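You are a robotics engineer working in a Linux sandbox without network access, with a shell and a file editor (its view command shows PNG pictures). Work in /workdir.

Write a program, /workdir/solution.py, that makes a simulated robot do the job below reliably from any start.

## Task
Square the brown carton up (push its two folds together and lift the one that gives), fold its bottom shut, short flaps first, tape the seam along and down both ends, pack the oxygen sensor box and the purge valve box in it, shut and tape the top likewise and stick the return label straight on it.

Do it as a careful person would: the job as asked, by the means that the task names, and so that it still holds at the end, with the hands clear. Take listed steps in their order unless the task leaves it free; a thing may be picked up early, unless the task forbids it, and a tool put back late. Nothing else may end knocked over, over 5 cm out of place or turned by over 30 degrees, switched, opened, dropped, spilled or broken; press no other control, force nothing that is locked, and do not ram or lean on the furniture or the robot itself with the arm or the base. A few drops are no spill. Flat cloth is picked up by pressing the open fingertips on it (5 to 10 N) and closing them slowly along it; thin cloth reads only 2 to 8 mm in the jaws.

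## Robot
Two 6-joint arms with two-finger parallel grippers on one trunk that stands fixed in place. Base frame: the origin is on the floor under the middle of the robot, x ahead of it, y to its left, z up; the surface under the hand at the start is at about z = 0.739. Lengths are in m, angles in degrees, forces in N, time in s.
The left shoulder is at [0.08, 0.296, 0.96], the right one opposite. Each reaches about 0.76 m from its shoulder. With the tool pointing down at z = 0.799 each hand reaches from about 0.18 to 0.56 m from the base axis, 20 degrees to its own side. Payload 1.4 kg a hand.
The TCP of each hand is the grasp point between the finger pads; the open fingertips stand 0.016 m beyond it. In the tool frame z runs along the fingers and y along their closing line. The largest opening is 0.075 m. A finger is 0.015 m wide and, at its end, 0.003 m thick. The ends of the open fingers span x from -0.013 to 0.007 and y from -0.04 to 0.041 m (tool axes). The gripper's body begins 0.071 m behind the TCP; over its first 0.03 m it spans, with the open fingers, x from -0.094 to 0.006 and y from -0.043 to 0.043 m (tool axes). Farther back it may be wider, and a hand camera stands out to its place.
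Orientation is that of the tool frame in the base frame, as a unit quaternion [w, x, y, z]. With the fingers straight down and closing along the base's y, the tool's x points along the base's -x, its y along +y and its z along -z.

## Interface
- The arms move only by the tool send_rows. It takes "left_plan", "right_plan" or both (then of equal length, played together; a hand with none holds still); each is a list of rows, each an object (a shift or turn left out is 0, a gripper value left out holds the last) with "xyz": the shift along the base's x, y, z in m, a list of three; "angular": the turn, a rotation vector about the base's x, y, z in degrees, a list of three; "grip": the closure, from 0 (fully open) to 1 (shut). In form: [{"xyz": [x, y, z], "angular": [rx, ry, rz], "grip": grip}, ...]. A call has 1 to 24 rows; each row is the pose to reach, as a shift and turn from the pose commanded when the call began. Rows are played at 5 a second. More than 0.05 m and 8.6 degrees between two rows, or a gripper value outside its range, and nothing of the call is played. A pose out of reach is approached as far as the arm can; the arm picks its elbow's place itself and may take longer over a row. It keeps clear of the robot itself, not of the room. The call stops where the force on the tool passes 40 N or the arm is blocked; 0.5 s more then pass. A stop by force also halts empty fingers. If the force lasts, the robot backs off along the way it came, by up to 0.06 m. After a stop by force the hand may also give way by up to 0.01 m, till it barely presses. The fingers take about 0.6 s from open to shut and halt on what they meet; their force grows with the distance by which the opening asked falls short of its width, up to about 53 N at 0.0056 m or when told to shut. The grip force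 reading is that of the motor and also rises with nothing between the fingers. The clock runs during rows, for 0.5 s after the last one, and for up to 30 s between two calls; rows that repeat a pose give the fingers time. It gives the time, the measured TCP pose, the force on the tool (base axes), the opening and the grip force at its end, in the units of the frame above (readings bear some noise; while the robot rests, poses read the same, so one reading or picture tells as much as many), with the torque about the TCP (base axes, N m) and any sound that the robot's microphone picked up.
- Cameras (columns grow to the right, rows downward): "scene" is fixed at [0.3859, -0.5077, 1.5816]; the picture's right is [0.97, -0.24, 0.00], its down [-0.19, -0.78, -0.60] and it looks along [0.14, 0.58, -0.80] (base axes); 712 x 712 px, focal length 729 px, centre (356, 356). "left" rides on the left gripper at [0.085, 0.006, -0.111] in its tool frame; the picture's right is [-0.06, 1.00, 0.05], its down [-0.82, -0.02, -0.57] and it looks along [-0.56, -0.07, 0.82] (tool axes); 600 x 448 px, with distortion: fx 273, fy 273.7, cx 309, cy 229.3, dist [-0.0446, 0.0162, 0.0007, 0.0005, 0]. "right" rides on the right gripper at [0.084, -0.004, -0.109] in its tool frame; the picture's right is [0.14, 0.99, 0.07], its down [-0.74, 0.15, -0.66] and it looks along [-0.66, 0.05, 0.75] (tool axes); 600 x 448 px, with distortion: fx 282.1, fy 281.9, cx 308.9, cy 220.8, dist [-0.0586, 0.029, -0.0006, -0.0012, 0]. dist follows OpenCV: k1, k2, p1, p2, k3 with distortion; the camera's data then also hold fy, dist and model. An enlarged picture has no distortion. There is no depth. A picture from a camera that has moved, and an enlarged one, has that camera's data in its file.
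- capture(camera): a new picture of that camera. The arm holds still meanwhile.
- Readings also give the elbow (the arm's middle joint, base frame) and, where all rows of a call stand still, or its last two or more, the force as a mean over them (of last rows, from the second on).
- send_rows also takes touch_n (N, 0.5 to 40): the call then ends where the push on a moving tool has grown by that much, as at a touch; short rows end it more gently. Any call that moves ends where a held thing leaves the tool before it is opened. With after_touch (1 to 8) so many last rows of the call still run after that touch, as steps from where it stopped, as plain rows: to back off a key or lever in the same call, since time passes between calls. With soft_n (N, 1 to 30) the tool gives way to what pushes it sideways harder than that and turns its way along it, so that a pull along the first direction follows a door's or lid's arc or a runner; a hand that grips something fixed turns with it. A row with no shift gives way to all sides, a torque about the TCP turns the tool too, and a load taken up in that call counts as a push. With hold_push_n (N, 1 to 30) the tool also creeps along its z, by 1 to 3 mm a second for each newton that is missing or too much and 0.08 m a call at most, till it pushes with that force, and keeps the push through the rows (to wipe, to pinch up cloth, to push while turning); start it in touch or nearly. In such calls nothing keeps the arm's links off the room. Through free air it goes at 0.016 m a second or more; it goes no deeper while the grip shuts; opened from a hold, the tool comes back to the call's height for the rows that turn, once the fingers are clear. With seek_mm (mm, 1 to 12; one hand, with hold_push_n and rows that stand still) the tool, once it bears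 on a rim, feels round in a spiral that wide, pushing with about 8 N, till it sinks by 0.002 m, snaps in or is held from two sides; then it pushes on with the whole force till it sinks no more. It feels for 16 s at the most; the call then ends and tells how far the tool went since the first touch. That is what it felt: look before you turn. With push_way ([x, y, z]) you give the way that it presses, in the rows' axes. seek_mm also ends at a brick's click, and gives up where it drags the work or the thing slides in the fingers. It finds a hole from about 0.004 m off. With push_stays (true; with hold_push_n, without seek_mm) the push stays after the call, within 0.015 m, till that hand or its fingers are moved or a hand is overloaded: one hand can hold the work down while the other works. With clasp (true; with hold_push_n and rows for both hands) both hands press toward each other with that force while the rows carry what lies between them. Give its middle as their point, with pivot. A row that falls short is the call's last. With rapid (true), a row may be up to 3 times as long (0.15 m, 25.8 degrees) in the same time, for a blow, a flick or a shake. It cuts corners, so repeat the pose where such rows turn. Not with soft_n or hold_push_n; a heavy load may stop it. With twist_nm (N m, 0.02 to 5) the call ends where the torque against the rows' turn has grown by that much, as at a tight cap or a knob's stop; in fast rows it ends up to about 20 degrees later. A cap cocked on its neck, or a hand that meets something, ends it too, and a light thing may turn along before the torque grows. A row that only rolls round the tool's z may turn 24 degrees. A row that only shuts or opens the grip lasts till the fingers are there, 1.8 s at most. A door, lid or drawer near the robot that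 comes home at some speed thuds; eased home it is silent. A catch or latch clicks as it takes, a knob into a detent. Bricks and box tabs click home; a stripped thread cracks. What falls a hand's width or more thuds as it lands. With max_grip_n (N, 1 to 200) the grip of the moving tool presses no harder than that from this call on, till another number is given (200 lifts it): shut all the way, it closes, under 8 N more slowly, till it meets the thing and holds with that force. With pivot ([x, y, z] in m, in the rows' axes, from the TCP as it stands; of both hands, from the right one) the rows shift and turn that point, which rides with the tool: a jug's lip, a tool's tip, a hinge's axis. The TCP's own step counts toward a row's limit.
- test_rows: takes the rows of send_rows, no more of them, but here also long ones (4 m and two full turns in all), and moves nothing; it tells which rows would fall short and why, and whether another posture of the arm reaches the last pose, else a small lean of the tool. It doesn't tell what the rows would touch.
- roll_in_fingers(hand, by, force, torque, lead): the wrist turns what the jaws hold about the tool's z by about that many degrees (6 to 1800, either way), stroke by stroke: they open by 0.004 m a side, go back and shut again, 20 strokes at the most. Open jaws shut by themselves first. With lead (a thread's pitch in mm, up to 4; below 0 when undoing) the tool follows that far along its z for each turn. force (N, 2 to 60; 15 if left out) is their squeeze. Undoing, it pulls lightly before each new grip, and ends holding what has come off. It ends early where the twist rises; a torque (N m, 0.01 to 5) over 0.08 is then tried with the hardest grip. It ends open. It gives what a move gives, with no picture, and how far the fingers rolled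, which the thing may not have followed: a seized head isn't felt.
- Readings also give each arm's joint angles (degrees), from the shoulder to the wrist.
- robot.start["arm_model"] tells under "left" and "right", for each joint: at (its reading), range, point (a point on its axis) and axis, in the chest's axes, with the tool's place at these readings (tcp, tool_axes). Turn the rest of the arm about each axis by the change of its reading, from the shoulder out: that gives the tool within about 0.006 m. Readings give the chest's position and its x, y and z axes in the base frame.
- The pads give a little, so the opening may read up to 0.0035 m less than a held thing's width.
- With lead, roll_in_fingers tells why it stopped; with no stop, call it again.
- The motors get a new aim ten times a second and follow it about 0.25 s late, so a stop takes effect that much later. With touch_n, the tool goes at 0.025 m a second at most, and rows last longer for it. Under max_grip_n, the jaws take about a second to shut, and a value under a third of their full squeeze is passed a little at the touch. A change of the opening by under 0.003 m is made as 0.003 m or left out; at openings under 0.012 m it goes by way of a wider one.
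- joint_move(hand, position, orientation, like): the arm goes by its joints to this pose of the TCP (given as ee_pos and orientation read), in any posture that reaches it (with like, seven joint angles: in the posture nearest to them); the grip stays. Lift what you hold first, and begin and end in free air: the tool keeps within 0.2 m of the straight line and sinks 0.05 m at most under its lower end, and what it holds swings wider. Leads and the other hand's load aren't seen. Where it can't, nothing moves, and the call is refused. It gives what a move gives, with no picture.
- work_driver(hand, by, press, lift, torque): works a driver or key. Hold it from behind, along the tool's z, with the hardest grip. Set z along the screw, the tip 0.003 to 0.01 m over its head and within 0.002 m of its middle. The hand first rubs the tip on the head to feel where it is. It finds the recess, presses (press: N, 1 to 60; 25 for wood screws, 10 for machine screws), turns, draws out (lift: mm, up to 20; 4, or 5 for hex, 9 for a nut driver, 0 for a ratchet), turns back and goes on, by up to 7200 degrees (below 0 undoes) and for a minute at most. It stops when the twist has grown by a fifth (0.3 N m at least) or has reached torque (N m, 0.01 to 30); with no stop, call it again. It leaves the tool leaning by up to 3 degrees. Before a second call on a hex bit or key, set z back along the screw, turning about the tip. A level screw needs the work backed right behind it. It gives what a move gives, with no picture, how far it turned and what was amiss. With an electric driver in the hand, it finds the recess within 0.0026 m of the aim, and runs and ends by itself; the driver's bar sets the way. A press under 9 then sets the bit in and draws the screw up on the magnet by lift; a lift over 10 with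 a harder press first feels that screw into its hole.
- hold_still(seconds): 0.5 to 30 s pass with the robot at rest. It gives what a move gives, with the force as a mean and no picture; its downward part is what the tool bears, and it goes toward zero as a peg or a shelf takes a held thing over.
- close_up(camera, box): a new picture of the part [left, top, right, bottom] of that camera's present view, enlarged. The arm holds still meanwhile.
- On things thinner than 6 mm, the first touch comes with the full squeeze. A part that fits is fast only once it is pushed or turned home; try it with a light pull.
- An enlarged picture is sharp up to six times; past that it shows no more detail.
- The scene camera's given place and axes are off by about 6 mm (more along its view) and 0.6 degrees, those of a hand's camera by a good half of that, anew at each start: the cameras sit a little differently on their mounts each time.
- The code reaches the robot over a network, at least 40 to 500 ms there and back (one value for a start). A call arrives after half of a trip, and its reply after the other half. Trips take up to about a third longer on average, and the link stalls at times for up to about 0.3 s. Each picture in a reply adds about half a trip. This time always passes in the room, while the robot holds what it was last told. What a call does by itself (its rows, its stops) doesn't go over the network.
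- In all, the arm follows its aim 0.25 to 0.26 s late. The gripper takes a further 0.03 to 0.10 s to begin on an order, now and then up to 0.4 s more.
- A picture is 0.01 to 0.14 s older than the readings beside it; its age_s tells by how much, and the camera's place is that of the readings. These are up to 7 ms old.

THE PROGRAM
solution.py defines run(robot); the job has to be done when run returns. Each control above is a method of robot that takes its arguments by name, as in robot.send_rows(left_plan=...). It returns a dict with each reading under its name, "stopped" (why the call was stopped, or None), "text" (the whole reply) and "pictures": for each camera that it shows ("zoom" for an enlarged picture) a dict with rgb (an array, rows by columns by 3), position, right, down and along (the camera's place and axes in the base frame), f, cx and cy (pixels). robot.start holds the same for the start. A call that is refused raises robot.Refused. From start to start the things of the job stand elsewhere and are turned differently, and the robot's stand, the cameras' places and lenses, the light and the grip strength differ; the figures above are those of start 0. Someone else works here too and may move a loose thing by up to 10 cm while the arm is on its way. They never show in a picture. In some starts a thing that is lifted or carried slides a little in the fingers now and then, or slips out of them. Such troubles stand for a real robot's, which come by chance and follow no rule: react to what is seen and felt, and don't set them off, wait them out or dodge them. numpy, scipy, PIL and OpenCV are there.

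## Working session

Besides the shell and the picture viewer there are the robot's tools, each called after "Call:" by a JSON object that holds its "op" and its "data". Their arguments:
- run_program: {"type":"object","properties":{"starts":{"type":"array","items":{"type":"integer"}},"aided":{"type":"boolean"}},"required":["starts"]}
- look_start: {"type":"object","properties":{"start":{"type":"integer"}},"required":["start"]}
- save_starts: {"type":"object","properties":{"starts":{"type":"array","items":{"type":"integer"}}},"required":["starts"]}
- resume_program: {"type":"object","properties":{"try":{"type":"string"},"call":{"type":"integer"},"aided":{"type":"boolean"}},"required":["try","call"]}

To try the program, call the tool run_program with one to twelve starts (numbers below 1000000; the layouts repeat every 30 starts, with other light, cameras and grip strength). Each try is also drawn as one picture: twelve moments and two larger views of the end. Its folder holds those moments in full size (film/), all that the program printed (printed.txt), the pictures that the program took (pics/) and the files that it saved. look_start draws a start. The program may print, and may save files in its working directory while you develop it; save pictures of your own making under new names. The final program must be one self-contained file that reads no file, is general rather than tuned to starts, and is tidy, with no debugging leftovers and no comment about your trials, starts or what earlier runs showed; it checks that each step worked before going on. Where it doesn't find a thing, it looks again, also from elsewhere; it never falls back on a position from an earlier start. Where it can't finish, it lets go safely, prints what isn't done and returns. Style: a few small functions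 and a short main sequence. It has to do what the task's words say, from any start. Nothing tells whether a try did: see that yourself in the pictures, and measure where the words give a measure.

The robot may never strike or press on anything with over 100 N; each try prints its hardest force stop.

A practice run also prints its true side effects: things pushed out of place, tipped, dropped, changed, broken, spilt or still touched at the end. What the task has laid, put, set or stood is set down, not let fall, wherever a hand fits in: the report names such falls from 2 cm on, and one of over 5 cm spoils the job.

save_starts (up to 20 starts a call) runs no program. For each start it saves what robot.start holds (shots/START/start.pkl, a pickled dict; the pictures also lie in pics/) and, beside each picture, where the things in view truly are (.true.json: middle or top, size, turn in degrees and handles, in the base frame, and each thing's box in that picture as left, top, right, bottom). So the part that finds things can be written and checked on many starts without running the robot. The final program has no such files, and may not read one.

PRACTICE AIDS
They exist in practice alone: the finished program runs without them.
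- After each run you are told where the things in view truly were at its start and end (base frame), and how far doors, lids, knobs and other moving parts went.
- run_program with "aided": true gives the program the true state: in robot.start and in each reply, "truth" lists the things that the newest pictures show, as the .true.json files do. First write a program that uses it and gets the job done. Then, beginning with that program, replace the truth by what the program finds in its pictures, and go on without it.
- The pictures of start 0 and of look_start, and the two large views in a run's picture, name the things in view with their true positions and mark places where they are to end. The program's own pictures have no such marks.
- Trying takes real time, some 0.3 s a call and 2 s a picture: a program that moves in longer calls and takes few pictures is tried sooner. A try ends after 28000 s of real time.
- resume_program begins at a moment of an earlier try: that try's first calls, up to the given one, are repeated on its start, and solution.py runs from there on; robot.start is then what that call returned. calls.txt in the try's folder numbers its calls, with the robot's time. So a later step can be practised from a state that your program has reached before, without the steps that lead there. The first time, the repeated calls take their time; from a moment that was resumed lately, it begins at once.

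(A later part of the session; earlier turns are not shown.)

```bash
cd /workdir && cat src/h0_open.py src/h_turn.py src/i_flaps.py
```

```text
# ---------------------------------------------------- squaring the carton up

def slide_carton(bench, goal):
    """Presses a fingertip of either hand on the flat carton and slides it."""
    arms, paths, beside = bench.arms, {}, None
    frames = [blend(bench.carton.frame, goal, share) for share in np.linspace(0, 1, 4)]
    for hand in HANDS:
        points = [apply(frame, (-0.13 * SIDE[hand], -0.01, 0.001)) for frame in frames]
        paths[hand], cost = plan_stroke(hand, points, [(bench.blocks(), beside)] * 4, lambda T, k: 1 + T[:, 2, 2], 25)
        beside = bench.balls(hand, *paths[hand])
        note("slide", hand, cost, 0.8)
    for hand in HANDS:
        bench.go(hand, shifted(paths[hand][0], 0.03 * Z), 1)
    arms.move(0.05, **{hand: paths[hand][0] for hand in HANDS})
    arms.press(left=-6 * Z, right=-6 * Z)
    note("touch %s" % [round(1000 * (arms[h].tip()[2] - bench.level - 0.007), 1) for h in HANDS], "", 0)
    arms.move(0.06, 20, push=dict(left=-6 * Z, right=-6 * Z), **paths)
    arms.move(**{hand: shifted(paths[hand][-1], 0.04 * Z) for hand in HANDS})
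    bench.carton = bench.carton.moved(goal)
    bench.see_carton()


def on_ledge(front, across, height):
    return front @ fingertip(vec(0.025, across, height), rot(X, 30) @ aim(-Z, -X))


def at_fold(front, along, height, lean=40):
    return front @ fingertip(vec(along, -0.035, height), rot(Y, lean) @ aim(-Z, -Y))


def on_wall(front, angle):
    along, _, height = vec(0.117, 0, BOARD) + rot(Y, -angle) @ (0.165, 0, -BOARD)
    return at_fold(front, along, height, np.interp(angle, (45, 90), (40, 55)))


def opening_risk(front):
    return risk("left", on_ledge(front, -0.13, 0.004), []) + risk("right", at_fold(front, 0.305, 0.03), []) \
        + risk("right", on_wall(front, 45), [])


def raise_walls(bench):
    """Holds the lower layer down by the ledge of its flap, pushes the right fold at the left one and lifts it, and
    leads it far enough over that the carton springs back to square."""
    arms, front = bench.arms, bench.carton.front()
    bench.go("left", on_ledge(front, -0.15, 0.04), 1)
    bench.go("right", at_fold(front, 0.305, 0.03), 1)
    arms.move(0.06, left=on_ledge(front, -0.15, 0.006), right=at_fold(front, 0.305, 0.003))
    arms.move(0.03, left=on_ledge(front, -0.129, 0.006))
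    arms.move(0.005, push=dict(left=-12 * Z), left=on_ledge(front, -0.13, 0.004))
    note("pinned %s" % (1000 * apply(inv(front), arms["left"].tip())).round(1), "", 0)
    arms.move(0.03, right=at_fold(front, 0.283, 0.003))
    for angles in ((5,), (10, 20, 30, 45)):
        arms.move(0.03, push=dict(right=-3 * front[:3, 0]),
                  right=[at_fold(front, 0.115 + SHORT * cosd(a), SHORT * sind(a) - 0.003) for a in angles])
    probe("raised", bench.carton.opened(45))
    arms.move(0.12, right=[on_wall(front, angle) for angle in range(45, 156, 5)])
    probe("over", bench.carton.opened(135))
    arms.move(0.12, right=[on_wall(front, angle) for angle in range(145, 40, -10)])
    bench.carton = bench.carton.opened(85)
    arms.move(left=on_ledge(front, -0.13, 0.006))
    arms.move(left=on_ledge(front, -0.17, 0.03))


def square_up(bench):
    bench.see_carton()
    if bench.carton.opening < 10 and not close_to(bench.carton.frame, bench.spots.flat, 0.02, 6):
        slide_carton(bench, bench.spots.flat)
    raise_walls(bench)
    bench.see_carton(*(bench.carton.opened(angle) for angle in (2, 25, 55)))
    if bench.carton.opening < 72:
        raise Failed("the carton did not stay open")


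# -------------------------------------------------------- turning the carton

def carry_carton(bench, goal):
    """Lifts the carton between two fingertips, so that it swings as it is to stand, and sets it down in that frame."""
    arms, carton = bench.arms, bench.carton
    pin = carton.balance() + 0.058 * goal[2, :3]
    end = carton.moved(goal).at_height(bench.level)
    tilt = wrap(angle_of(*goal[2, 1:3]) - angle_of(*carton.frame[2, 1:3]))
    stages = [carton.moved(carton.frame @ turned(X, share * tilt)).at_height(bench.level) for share in (0, 0.3, 0.6, 1)]
    start, stop = apply(carton.frame, pin), apply(end.frame, pin)
    heights = [apply(stage.frame, pin)[2] for stage in stages]
    top = max(heights) + 0.015
    points = [vec(*start[:2], z) for z in heights[:3] + [top]] + [vec(*stop[:2], top), stop]
    stages = [stage.moved(shifted(stage.frame, point - apply(stage.frame, pin))) for stage, point in zip(stages + [end, end], points)]
    stages[4:4] = [carton.moved(blend(stages[3].frame, stages[4].frame, share)) for share in (0.25, 0.5, 0.75)]
    scenes = [(bench.blocks(stage),) for stage in stages]
    inward = {hand: [SIDE[hand] * stage.frame[:3, 0] for stage in stages] for hand in HANDS}
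    paths = {}
    for hand in HANDS:
        tips = [apply(stage.frame, pin - SIDE[hand] * (LONG / 2 + BOARD + 0.002) * X) for stage in stages]
        paths[hand], cost = plan_stroke(hand, tips, scenes, lambda T, k: 0.15 * (1 - T[:, :3, 2] @ inward[hand][k]), 25)
        note("clasp", hand, cost, 0.4)

    def tips_at(k, gap=0.0):
        return {hand: shifted(paths[hand][k], -gap * inward[hand][k]) for hand in HANDS}

    def squeeze(k):
        return {hand: 8 * inward[hand][k] for hand in HANDS}

    for hand, T in tips_at(0, 0.02).items():
        bench.go(hand, T, 1)
    arms.move(0.05, **tips_at(0))
    arms.move(push=squeeze(0), **tips_at(0))
    probe("clasped")
    arms.move(0.07, push=squeeze(0), **{hand: path[1:4] for hand, path in paths.items()})
    probe("lifted", stages[3])
    arms.move(0.1, push=squeeze(8), **{hand: path[4:8] for hand, path in paths.items()})
    arms.move(0.05, push=squeeze(8), **tips_at(8))
    arms.move(**tips_at(8))
    arms.move(0.08, **tips_at(8, 0.03))
    bench.carton = end
    probe("carried")


def plan_pinch(bench, goal, hand):
    """Poses that scoop up the edge of the lying tube's upper flap and tip the tube over its far edge onto its end."""
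    carton, edge = bench.carton, vec(0, -DEEP / 2 - FLAP, (SHORT + BOARD) / 2)
    end = carton.moved(goal).at_height(bench.level)

    def tipped(base, angle, about):
        stage = base.moved(base.frame @ pose(about, rot(X, angle)) @ pose(-about))
        return stage.at_height(bench.level)

    raised, leant = tipped(carton, -52, edge), tipped(end, 32, -edge)
    stages = [tipped(carton, -SCOOP, edge), raised] \
        + [carton.moved(blend(raised.frame, leant.frame, share)).at_height(bench.level + 0.03) for share in (0, 0.5, 1)] \
        + [leant, tipped(end, 16, -edge), end]

    def poses(x):
        grasp = fingertip(edge + vec(x[..., 2], 0.028, 0), rot(Z, x[..., 0]) @ aim(Y, X) @ rot(Z, 180 * (x[..., 1] > 0)))
        path = [stage.frame @ grasp for stage in stages]
        return [shifted(path[0], apply(carton.frame, edge) - apply(stages[0].frame, edge))] + path + [path[-1] @ pose(-0.05 / cosd(x[..., :1]) * Z)]

    def cost(x):
        return sum(risk(hand, T, blocks, None, 0.03, (), 24) for T, blocks in zip(poses(x), scenes)) + (x[:, 0] / 150) ** 2 + (x[:, 2] / 0.06) ** 2

    scenes = [bench.blocks(stage) for stage in [carton] + stages + [end]]
    x, worst = search(cost, (-65, -1, -0.03), (65, 1, 0.03), 80, 5)
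    note("pinch %s" % x.round(1), hand, worst)
    return poses(x)


SCOOP = 18.0


def stand_on_end(bench):
    arms, carton, goal, hand = bench.arms, bench.carton, bench.spots.bottom_up, "left"
    path = plan_pinch(bench, goal, hand)
    slope = carton.frame[:3, :3] @ rot(X, -SCOOP)
    ready = shifted(path[0], 0.014 * slope[:, 2])
    bench.go(hand, shifted(ready, -0.05 * slope[:, 1]), 0.35)
    probe("ready")
    arms.move(0.08, **{hand: [ready, shifted(ready, 0.025 * Z)]})
    probe("scooped")
    arms.move(0.08, grips={hand: 1}, **{hand: shifted(path[0], 0.06 * Z)})
    probe("pinched")
    arms.move(0.1, 30, **{hand: path[1:6]})
    probe("turn", carton.moved(goal).at_height(bench.level))
    arms.move(0.08, 25, **{hand: path[6:-1]})
    arms.grip(hand, 0.6)
    arms.move(**{hand: path[-1]})
    bench.carton = carton.moved(goal).at_height(bench.level)
    bench.see_carton(carton)
    if bench.carton.frame[2, 1] > -0.9:
        raise Failed("the carton does not stand on its end")


def turn_over(bench):
    """Lays the carton on its side and then stands it on its bottom."""
    goal = bench.spots.top_up
    if bench.carton.flaps[FRONT] > 45:
        bench.carton = bench.carton.reversed()
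    for _ in range(5):
        if close_to(bench.carton.frame, goal, 0.02, 8):
            return
        carry_carton(bench, bench.spots.lying if bench.carton.frame[2, 1] > 0.5 else goal)
        bench.see_carton(*bench.carton.tumbled())
    raise Failed("the carton could not be turned over")


# --------------------------------------------------------- folding the flaps

PUSH_RADIUS, PUSH_OFF = 0.066, 0.005


class Fold:
    """One hand's way over the outside of a flap, clear of the other hand's fold or else within its own half."""

    def __init__(self, bench, hand, side, last, torque, beside=None, ending=None):
        self.hand, self.side, self.torque = hand, side, torque
        self.carton, self.angles = Carton(bench.carton.frame, 90, bench.carton.flaps), np.linspace(0, last, round(last / 18) + 1)
        outward = -self.carton.hinge(side, 0)[:3, 2]

        def wish(T, k):
            middles, radii = arm_balls(hand, solve_joints(hand, T)[0], 0.0)
            own_half = np.min(((middles - self.carton.frame[:3, 3]) @ outward - radii)[..., :41], -1)
            return np.maximum(0, 0.6 - own_half / 0.015) ** 2 + (ending(T) if ending and self.angles[k] == last else 0)

        scenes = [(bench.blocks(self.carton.folded((side, side - 2), angle)),
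                   beside and bench.balls(beside.hand, beside.place(angle), beside.place(max(angle, 82)))) for angle in self.angles]
        self.path, cost = plan_stroke(hand, [self.carton.on_flap(side, a, PUSH_RADIUS, PUSH_OFF) for a in self.angles], scenes, wish)
        note("fold", hand, cost, 0.6)

    def place(self, angle, radius=PUSH_RADIUS, off=PUSH_OFF):
        step = np.clip(angle / self.angles[1], 0, len(self.path) - 1.001)
        lean = blend(self.path[int(step)], self.path[int(step) + 1], step % 1)[:3, :3]
        return fingertip(self.carton.on_flap(self.side, angle, radius, off), lean)

    def approach(self, bench):
        bench.go(self.hand, self.place(0, FLAP + 0.02, 0.035), 1)
        bench.arms.move(0.1, **{self.hand: self.place(0, off=0.03)})

    def push(self, angle, radius=PUSH_RADIUS):
        return min(1, angle / 14) * self.torque / radius * self.carton.hinge(self.side, angle - 4)[:3, 2]


def bend(arms, folds, first, last, radius=PUSH_RADIUS, down=0.0, against=0.0):
    """Leads fingertips round their creases, making up for what the arms give; the other hand may bear against the push."""
    angles = np.r_[first + 4, np.linspace(first + 8, last, int((last - first) / 9))]
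    hands = HANDS if against else [fold.hand for fold in folds]
    lead = {hand: apply(arms[hand].goal, FINGER_END) - arms[hand].tip() for hand in hands}
    places = {hand: shifted(arms[hand].goal, -lead[hand]) for hand in hands}
    for angle, now in zip(angles, np.interp(angles, (last - 40, last), (PUSH_RADIUS, radius))):
        places.update({fold.hand: fold.place(angle, now) for fold in folds})
        pushes = {fold.hand: fold.push(angle, now) for fold in folds}
        bearing = {hand: -against * pushes[OTHER[hand]] * (1, 1, 0) - down * Z for hand in hands if hand not in pushes}
        for _ in range(5):
            arms.move(0.06, push=pushes | bearing, **{hand: shifted(T, lead[hand]) for hand, T in places.items()})
            misses = {hand: (apply(T, FINGER_END) - arms[hand].tip()) * (1, 1, hand in pushes) for hand, T in places.items()}
            for hand, miss in misses.items():
                lead[hand] += 0.6 * miss
            note("bend %.0f %s %s" % (angle, *(np.ravel([1000 * m[h] for h in hands]).astype(int) for m in (misses, lead))), "", 0)
            if max(length(miss) for miss in misses.values()) < 0.008:
                break
        if max(length(shift) for shift in lead.values()) > 0.045:
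            raise Failed("a flap did not fold")


def plan_brace(bench, fold, tilt, beside):
    """Poses that pinch a flap from above, square the carton by it and tilt it in, which keeps the carton square."""
    square = fold.carton.folded([fold.side], tilt)

    def poses(x):
        grasp = fingertip(-0.06 * Y, aim(x[..., :1] * X + Y, np.sign(x[..., 1:]) * X))
        return [carton.hinge(fold.side, angle) @ shifted(grasp, -off * Y)
                for carton, angle, off in ((bench.carton, 0, 0.05), (bench.carton, 0, 0), (square, tilt, 0), (square, tilt / 2, 0.05))]

    def cost(x):
        return x[:, 0] ** 2 + sum(risk(fold.hand, T, *scene, 0.03, (), 12) for T, scene in zip(poses(x), scenes))

    scenes = [(bench.blocks(), None)] * 2 + [(bench.blocks(square), beside), ([], beside)]
    x, worst = search(cost, (-1.2, -1), (1.2, 1), 40, 3)
    note("brace %s" % x, fold.hand, worst, 0.5)
    return poses(x)


def fold_braced(bench, first, second, target, radius, down, tilt, against):
    """Folds the first flap while the other hand holds the carton by the second one, then the second one."""
    arms, one, two = bench.arms, first.hand, second.hand
    brace = plan_brace(bench, second, tilt, bench.balls(one, first.place(target, radius)))
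    first.approach(bench)
    bench.go(two, brace[0], 0.55)
    arms.move(0.1, **{two: brace[1]})
    note("pinch", two, 1000 * arms.grip(two, 1))
    arms.move(0.05, 25, push={two: -2 * Z}, **{two: brace[2]})
    probe("braced")
    arms.move(0.06, **{one: first.place(0)})
    bend(arms, [first], 0, target, radius, 2, 1)
    probe("first")
    arms.move(push={one: first.push(target, radius) * down}, **{hand: arms[hand].goal for hand in HANDS})
    arms.grip(two, 0.5)
    arms.move(**{two: brace[3]})
    bench.carton = first.carton.folded([first.side], target).folded([second.side], 0.4 * tilt)
    second.approach(bench)
    arms.move(0.06, **{two: second.place(0.4 * tilt)})
    bend(arms, [second], 0.4 * tilt, target, down=down * first.torque / radius, against=against)
    probe("second")


def fold_short_flaps(bench):
    """Bends them all the way in, so that they spring back to level."""
    arms = bench.arms
    arms.grip("left", 1)
    left = Fold(bench, "left", LEFT, 170, 0.27)
    right = Fold(bench, "right", RIGHT, 170, 0.27, left)
    fold_braced(bench, left, right, 82, 0.038, 1, 32, 0.6)
    arms.move(0.05, push=dict(left=left.push(85)), left=[left.place(60), left.place(82)])
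    bend(arms, [left, right], 85, 163)
    probe("bent")
    arms.move(0.03, push={fold.hand: 1.4 * fold.push(172) for fold in (left, right)},
              **{fold.hand: [fold.place(175)] * 3 for fold in (left, right)})
    probe("spread %.4f" % length(arms["left"].tip() - arms["right"].tip()))
    arms.move(0.1, **{fold.hand: [fold.place(angle) for angle in (150, 125, 100, 70, 40)] for fold in (left, right)})
    bench.carton = bench.carton.folded((LEFT, RIGHT), 90)
    bench.see_carton()


def fold_long_flaps(bench):
    """Folds them and leaves the left hand on them, a finger on either side of the seam."""
    arms, face = bench.arms, bench.carton.face()

    def hold(across, tilt):
        return face @ fingertip(vec(0, across, PUSH_OFF), rot(X, -tilt) @ aim(X - Z, -X))

    left = Fold(bench, "left", BACK, 90, 0.45, None, lambda T: np.sum((T - hold(0.02, 20))[:, :3, :3] ** 2, (1, 2)))
    holding = arm_balls("left", solve_joints("left", hold(0, 0))[0], 0.03)
    right = Fold(bench, "right", FRONT, 90, 0.45, left, lambda T: risk("right", T, [], holding))
    fold_braced(bench, right, left, 90, 0.055, 3, 0, 0)
    force = left.torque / PUSH_RADIUS
    bench.carton = bench.carton.folded(range(4), 90)
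    arms.move(0.03, push=dict(left=-force * Z), left=hold(0.016, 8))
    arms.move(0.08, push=dict(left=-force * Z), grips=dict(left=0.6), left=hold(0, 8))
    arms.move(0.02, 15, push=dict(left=-1.7 * force * Z), left=hold(0, 0), right=right.place(90))
    arms.move(right=right.place(90) @ pose(-0.06 * Z))
    arms.press(left=-22 * Z)
    probe("held")
```

```bash
cd /workdir && cat src/j_tape.py src/k_pack.py src/l_label.py src/m_main.py
```

```text
# -------------------------------------------------------------------- taping

ROLLER, ROLLER_RADIUS = vec(0.1425, -0.051, 0), 0.012
GUN_BALLS = np.array([(0.04 + 0.026 * cosd(a), 0.009 + 0.026 * sind(a), 0, 0.032) for a in range(0, 360, 60)]
                     + [(x, -0.0175, 0, 0.02) for x in (-0.135, -0.1, -0.065)]
                     + [(0.105, -0.03, 0, 0.028), (0.1425, -0.051, 0.014, 0.013), (0.1425, -0.051, -0.014, 0.013)])


def gun_grasp(camera_way):
    """The hand's pose on the gun's handle, with its camera toward the roller (1) or away from it (-1)."""
    return fingertip(vec(-0.04 + 0.008 * camera_way, -0.0175, -0.016), aim(vec(0.35 - 0.25 * camera_way, 0, -1), camera_way * X))


def gun_risk(bench, frame, camera_way):
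    blocks, T = bench.blocks(without=["gun"]), frame @ gun_grasp(camera_way)
    return sum(risk("right", shifted(T, up * Z), blocks, None, 0.05) for up in (0, 0.07))


def take_gun(bench, camera_way):
    grasp = bench.reach_for("gun", "right", lambda: gun_grasp(camera_way()), 0.07, 0.2)
    bench.homes.setdefault("gun", bench.things["gun"][0])
    bench.take("gun", "right", grasp, 0.022, 200)
    bench.arms["right"].carry(4.4, apply(inv(grasp), 0.02 * X), apply(inv(grasp), ROLLER),
                              np.c_[apply(inv(grasp), GUN_BALLS[:, :3]), GUN_BALLS[:, 3]])
    bench.arms.move(0.1, right=shifted(bench.arms["right"].goal, 0.04 * Z))
    return grasp


def put_gun(bench, place):
    T = place @ bench.loads["right"][1]
    bench.go("right", shifted(T, 0.04 * Z))
    bench.arms.move(0.06, right=T)
    bench.release("right", place, 0.052)
    bench.arms.move(right=shifted(T, 0.07 * Z))


def move_gun(bench, place):
    take_gun(bench, lambda: min((-1, 1), key=lambda way: gun_risk(bench, np.array([bench.things["gun"][0], place]), way).sum()))
    put_gun(bench, place)


def park_gun(bench):
    """Sees to it that the gun lies out of the carton's way, and so that the hand can take it for taping."""
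    frame = bench.things["gun"][0]
    if gun_risk(bench, frame, 1) + crowding(bench, "gun", frame, 0.02) > 0.7:
        move_gun(bench, free_place(bench, "gun", 0.035, (0.25, -0.78, 0), (0.55, -0.42, 100),
                                   lambda T: gun_risk(bench, T, 1) + gun_risk(bench, T, -1)))


def return_gun(bench):
    if not close_to(bench.things["gun"][0], bench.homes["gun"], 0.015, 8):
        move_gun(bench, bench.homes["gun"])
    bench.find("gun", "right", [])
    if not close_to(bench.things["gun"][0], bench.homes["gun"], 0.025, 12):
        raise Failed("the tape gun is not back in its place")


def hold_beside_seam(bench, strokes):
    """Presses the carton down with the left hand, out of the way of the right one at these poses."""
    arms, face = bench.arms, bench.carton.face()
    blocks, passing = bench.blocks(), bench.balls("right", *strokes)

    def hold(x):
        return fingertip(apply(face, vec(x[..., 0], x[..., 1], 0.002)), leaning(*x[..., 2:].T))

    x, cost = search(lambda x: risk("left", hold(x), blocks, passing) + 0.3 * hold(x)[:, 2, 2],
                     (-0.085, 0.05, -40, -70, -120), (0, 0.065, 50, 0, 60))
    note("beside %s" % x, "left", cost + 0.3)
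    arms.move(left=arms["left"].goal)
    arms.move(grips=dict(left=1), left=arms["left"].goal @ pose(-0.03 * Z))
    bench.go("left", shifted(hold(x), 0.02 * Z))
    arms.move(0.05, left=hold(x))
    arms.press(left=-22 * Z)


def tape_seam(bench, grasp):
    arms, face, end = bench.arms, bench.carton.face(), LONG / 2 + BOARD + ROLLER_RADIUS

    def gun(along, up, raised):
        return face @ pose((along, 0, up), rot(X, 90) @ rot(Z, -raised)) @ pose(-ROLLER) @ grasp

    def roll(push_along, push_up, *places):
        arms.move(0.05, push=dict(right=face[:3, :3] @ (push_along, 0, push_up)),
                  right=[gun(*place) for place in places] or [arms["right"].goal] * 2)
        probe_tape()

    bench.go("right", gun(end + 0.02, -0.05, 100))
    roll(0, 0, (end, -0.05, 100))
    roll(-6.5, 0)
    roll(-6.5, 0.6, (end, -0.008, 100))
    roll(-1, 0.3)
    roll(-0.3, 0, (end - 0.002, 0.004, 95), (end - 0.012, 0.014, 90), (end - 0.024, 0.014, 85))
    roll(0, -7)
    roll(-0.5, -7, (0.06, ROLLER_RADIUS, 80))
    rest = ((0, ROLLER_RADIUS, 80), (0.024 - end, ROLLER_RADIUS, 75), (-end, -0.012, 35), (-end, -0.048, 35), (-end, -0.048, 58))
    hold_beside_seam(bench, [gun(*place) for place in rest])
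    roll(-0.5, -7, *rest[:2])
    roll(0, -0.5)
    roll(0, 0, (0.01 - end, ROLLER_RADIUS, 55), (-0.002 - end, 0.002, 40), rest[2])
    roll(6.5, 0)
    roll(6.5, -0.5, rest[3])
    roll(3.5, 0, rest[4])
    roll(0, 0, (-end - 0.025, -0.048, 50))
    bench.withdraw("left")
    roll(0, 0, (-end - 0.03, 0.04, 50))


def shut_and_tape(bench):
    park_gun(bench)
    fold_long_flaps(bench)
    tape_seam(bench, take_gun(bench, lambda: 1))
    put_gun(bench, bench.things["gun"][0])
    bench.see_carton()
    for hand in HANDS:
        face = bench.carton.face()
        bench.look(hand, apply(face, (-0.12 * SIDE[hand], 0, -0.03)), face[:3, :3] @ (-SIDE[hand], 0, 0.7), 0.25)


# -------------------------------------------------------------------- packing

def box_balls(half, grasp):
    r = half[2] / 2
    middles = [(x, y * (half[1] - r), z * r) for x in np.linspace(r - half[0], half[0] - r, 5) for y in (-1, 1) for z in (-1, 1)]
    return np.c_[apply(inv(grasp), middles), np.full(len(middles), r)]


def plan_box_grasp(bench, name, place):
    """A grasp of a box that suits both where it is and where it is to go: the hand's poses on it, here and there."""
    frame, half = bench.things[name]
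    blocks = bench.blocks(without=[name])

    def poses(x):
        offset, tilt, lean, first, second = x.T
        grasp = fingertip(vec(offset * (half[0] - 0.02), 0, half[2] - 0.022), rot(Y, tilt) @ aim(-Z, X))
        return turned(Z, 180 * (first > 0)) @ turned(X, lean) @ grasp, turned(Z, 180 * (second > 0)) @ grasp

    def cost(x):
        return (x[:, 2] / 12) ** 2 + 0.2 * x[:, 0] ** 2 + sum(
            risk("left", shifted(T @ grasp, up * Z), blocks, None, 2 * half[1] + spare, (), 0)
            for T, grasp, spare in zip((frame, place), poses(x), (0.02, 0.008)) for up in (0, 0.03))

    x, worst = search(cost, (-1, -35, -18, -1, -1), (1, 35, 18, 1, 1), 200)
    note("box grasp %s" % x.round(1), name, worst)
    return poses(x)


def plan_rise(bench, hand, T, height, width, held=()):
    """Poses that lift the hand out of a narrow place, leaning as the arm's reach asks."""
    blocks, shares = bench.blocks(), np.linspace(0, 1, 7)

    def poses(x):
        return [fingertip(apply(T, FINGER_END) + vec(s * x[..., 0], s * x[..., 1], 0.025 + s * (height - 0.025)),
                          from_turn(s * x[..., 2:]) @ T[:3, :3]) for s in shares]

    def cost(x):
        return sum(risk(hand, stop, blocks, None, width, held, 0) for stop in poses(x)[1:]) + 0.3 * np.sum((x / bound) ** 2, 1)

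    bound = vec(0.08, 0.08, 45, 45, 45)
    x, worst = search(cost, -bound, bound, 120, 6)
    note("rise %s" % x.round(2), hand, worst)
    return poses(x)


def move_box(bench, name, place, height):
    """Takes a box and sets it down at a place, coming from that height over it."""
    arms, half, plans = bench.arms, bench.things[name][1], []

    def plan():
        plans.append(plan_box_grasp(bench, name, place))
        return plans[-1][0]

    bench.take(name, "left", bench.reach_for(name, "left", plan, 0.05, 0), 2 * half[1], 14)
    grasp, width = plans[-1][1], 2 * half[1] + 0.008
    arms["left"].carry(1.2, inv(grasp)[:3, 3], balls=box_balls(half, grasp))
    arms.move(0.08, left=shifted(arms["left"].goal, 0.04 * Z))
    rise = plan_rise(bench, "left", place @ grasp, height, width, arms["left"].held)
    bench.go("left", rise[-1])
    arms.move(0.09, 25, left=rise[-2::-1])
    arms.move(0.04, left=place @ grasp)
    bench.release("left", place, width)
    arms.move(0.12, left=rise)
    probe_thing(name)


def clear_boxes(bench):
    """Sets boxes aside that lie where the carton needs room."""
    for name in sorted(BOXES, key=lambda name: -bench.things[name][0][1, 3]):
        def awkward(T):
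            return ((length(T[..., :2, 3] - arm_foot("left")[:2]) - 0.38) / 0.12) ** 4

        if crowding(bench, name, bench.things[name][0], 0.04, False) > 0.7:
            move_box(bench, name, free_place(bench, name, 0.065, (0.25, 0.05, -90), (0.56, 0.5, 90), awkward), 0.05)


def pack(bench, name):
    """Stacks the boxes crosswise in the middle, where the short flaps can swing past them."""
    height = bench.things[name][1][2] + 2 * bench.things["green"][1][2] * (name == "blue")
    place = bench.carton.face() @ pose((BOARD - DEEP + height) * Z, rot(Z, 90 * (name == "blue")))
    for slack in (0.004, 0.006, 0.012) if name == "green" else (0.015, 0.02):
        move_box(bench, name, place, bench.level + DEEP + FLAP + 0.025 + bench.things[name][1][2] - place[2, 3])
        bench.find(name, "left", [bench.look("left", place[:3, 3], Z, 0.33)])
        if close_to(bench.things[name][0], place, slack, 12):
            return
    raise Failed(f"the {NAMES[name]} does not lie right in the carton")


# ----------------------------------------------------------------- labelling

PINCH = vec(-0.043, 0, 0)


def laying_down(place):
    """The label's frames on its way onto a place: its far end, which droops, comes down first."""
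    stops = ((-0.04, 0.09, 8), (-0.016, 0.075, 8), (-0.016, 0.066, 8), (-0.034, 0.04, 5), (-0.042, 0.008, 3))
    return [place @ pose((along, 0, height), rot(Y, slope)) @ pose(-PINCH) for along, height, slope in stops]


def plan_label_grasp(bench, place):
    """A pinch of the label's free end that suits both the feeder and the place."""
    label, blocks = bench.things["label"][0], bench.blocks(without=["label"])
    frames = [label, label @ pose(-0.04 * X), label @ pose((-0.03, 0, 0.1))] + laying_down(place)[::2]

    def grasp(x):
        return fingertip(PINCH, rot(Z, x[..., 0]) @ rot(Y, x[..., 1]) @ aim(X, np.sign(x[..., 2:]) * Y))

    def cost(x):
        return sum(risk("left", frame @ grasp(x), blocks, None, 0.01, (), 12) for frame in frames) \
            + (x[:, 0] / 70) ** 2 + ((x[:, 1] - 22) / 35) ** 2

    x, worst = search(cost, (-70, 15, -1), (70, 50, 1), 60, 5)
    note("label grasp %s" % x.round(1), "", worst)
    return grasp(x)


def dab(bench, points):
    """Presses the right fingertip on points of the carton, one after the other, and stays on the last."""
    arms, scene = bench.arms, (bench.blocks(), bench.balls("left"))
    for T in plan_stroke("right", points, [scene] * len(points), lambda T, k: 1 + T[:, 2, 2])[0]:
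        if arms["right"].push.any():
            arms.move(right=shifted(arms["right"].goal, 0.02 * Z))
        bench.go("right", shifted(T, 0.02 * Z), 1)
        arms.move(0.05, right=T)
        arms.press(right=-8 * Z)


def stick_label(bench):
    arms, place = bench.arms, bench.carton.face() @ pose(0.043 * Y)
    bench.things["label"] = bench.things["feeder"][0] @ pose((-0.026, 0, FEEDER[2])), LABEL
    bench.find("label", "left", [])
    grasp = plan_label_grasp(bench, place)
    bench.go("left", bench.things["label"][0] @ pose(-0.04 * X) @ grasp, 0.65)
    label = bench.things.pop("label")[0]
    arms.move(0.05, left=label @ grasp)
    arms.grip("left", 1)
    drooping = apply(inv(grasp) @ pose(PINCH, rot(Y, 15)), vec((0.03, 0.06, 0.085), 0, 0))
    arms["left"].carry(balls=np.c_[drooping, np.full(3, 0.035)])
    arms.move(0.05, left=[label @ pose(shift) @ grasp for shift in ((-0.01, 0, 0.02), (-0.03, 0, 0.1))])
    probe_thing("label")
    way = [frame @ grasp for frame in laying_down(place)]
    bench.go("left", way[0])
    probe_thing("label")
    arms.move(0.05, left=way[1:])
    arms["left"].carry()
    dab(bench, [apply(place, (0.03, 0, 0.002))])
    arms.grip("left", 0.85)
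    arms.move(0.04, left=shifted(way[-1], place[:3, :3] @ (-0.048, 0, 0.004)))
    bench.withdraw("left")
    dab(bench, apply(place, [(along, across, 0.002) for along in (0.045, 0, -0.045) for across in (-0.024, 0.024)]))
    bench.withdraw("right")
    bench.things["label"] = place, LABEL
    bench.find("label", "left", [], 0.08)
    if not close_to(bench.things["label"][0], place, 0.03, 8):
        raise Failed("the label is not straight on the carton")


# ------------------------------------------------------------------- the job

STEPS = (("setting the boxes aside", clear_boxes),
         ("laying the tape gun ready", park_gun),
         ("squaring the carton up", square_up),
         ("standing it on its end", stand_on_end),
         ("folding the bottom's short flaps", fold_short_flaps),
         ("shutting and taping the bottom", shut_and_tape),
         ("turning the carton over", turn_over),
         ("packing the purge valve box", lambda bench: pack(bench, "green")),
         ("packing the oxygen sensor box", lambda bench: pack(bench, "blue")),
         ("folding the top's short flaps", fold_short_flaps),
         ("shutting and taping the top", shut_and_tape),
         ("sticking the label on", stick_label),
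         ("putting the tape gun back", return_gun))


def let_go(bench):
    """Frees both hands: what they still hold goes back to where it was, and what they have lost is looked for."""
    arms, lost = bench.arms, {}
    for hand, arm in arms.items():
        arms.move(**{hand: arm.goal})
        if hand in bench.loads and arms.grip(hand, 1) < 0.01:
            name, grasp = lost[hand] = bench.loads[hand]
            under = (arm.goal @ inv(grasp) - bench.things[name][0])[:3, 3] * (1, 1, 0)
            bench.release(hand, shifted(bench.things[name][0], under), 0.03)
        elif hand not in bench.loads:
            arm.carry()
            arms.grip(hand, 0.6)
        arms.move(**{hand: shifted(arm.goal @ pose(-0.04 * Z), 0.02 * Z)})
    for hand, (name, grasp) in list(bench.loads.items()):
        place, half = bench.things[name]
        bench.go(hand, shifted(place @ grasp, 0.05 * Z))
        arms.move(0.06, **{hand: place @ grasp})
        bench.release(hand, place, 0.07)
        arms.move(**{hand: shifted(place @ grasp, 0.07 * Z)})
    bench.withdraw(*HANDS)
    for hand, (name, _) in lost.items():
        bench.find(name, hand, [], 0.35)


def attempt(bench, step):
    """Does a step; where that goes wrong, frees the hands, looks at the carton and begins it again."""
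    for tries_left in (3, 2, 1, 0):
        try:
            return step(bench)
        except Failed as trouble:
            print("Trouble:", trouble)
            let_go(bench)
            if not tries_left:
                raise
            bench.see_carton(*bench.carton.tumbled())


def run(robot):
    steps = list(STEPS)
    try:
        bench = survey(Arms(robot))
        while steps:
            attempt(bench, steps[0][1])
            print("Done:", steps.pop(0)[0])
        bench.withdraw(*HANDS)
    except (Failed, robot.Refused) as trouble:
        print(f"Stopped: {trouble}. Not done:", ", ".join(name for name, _ in steps))
```

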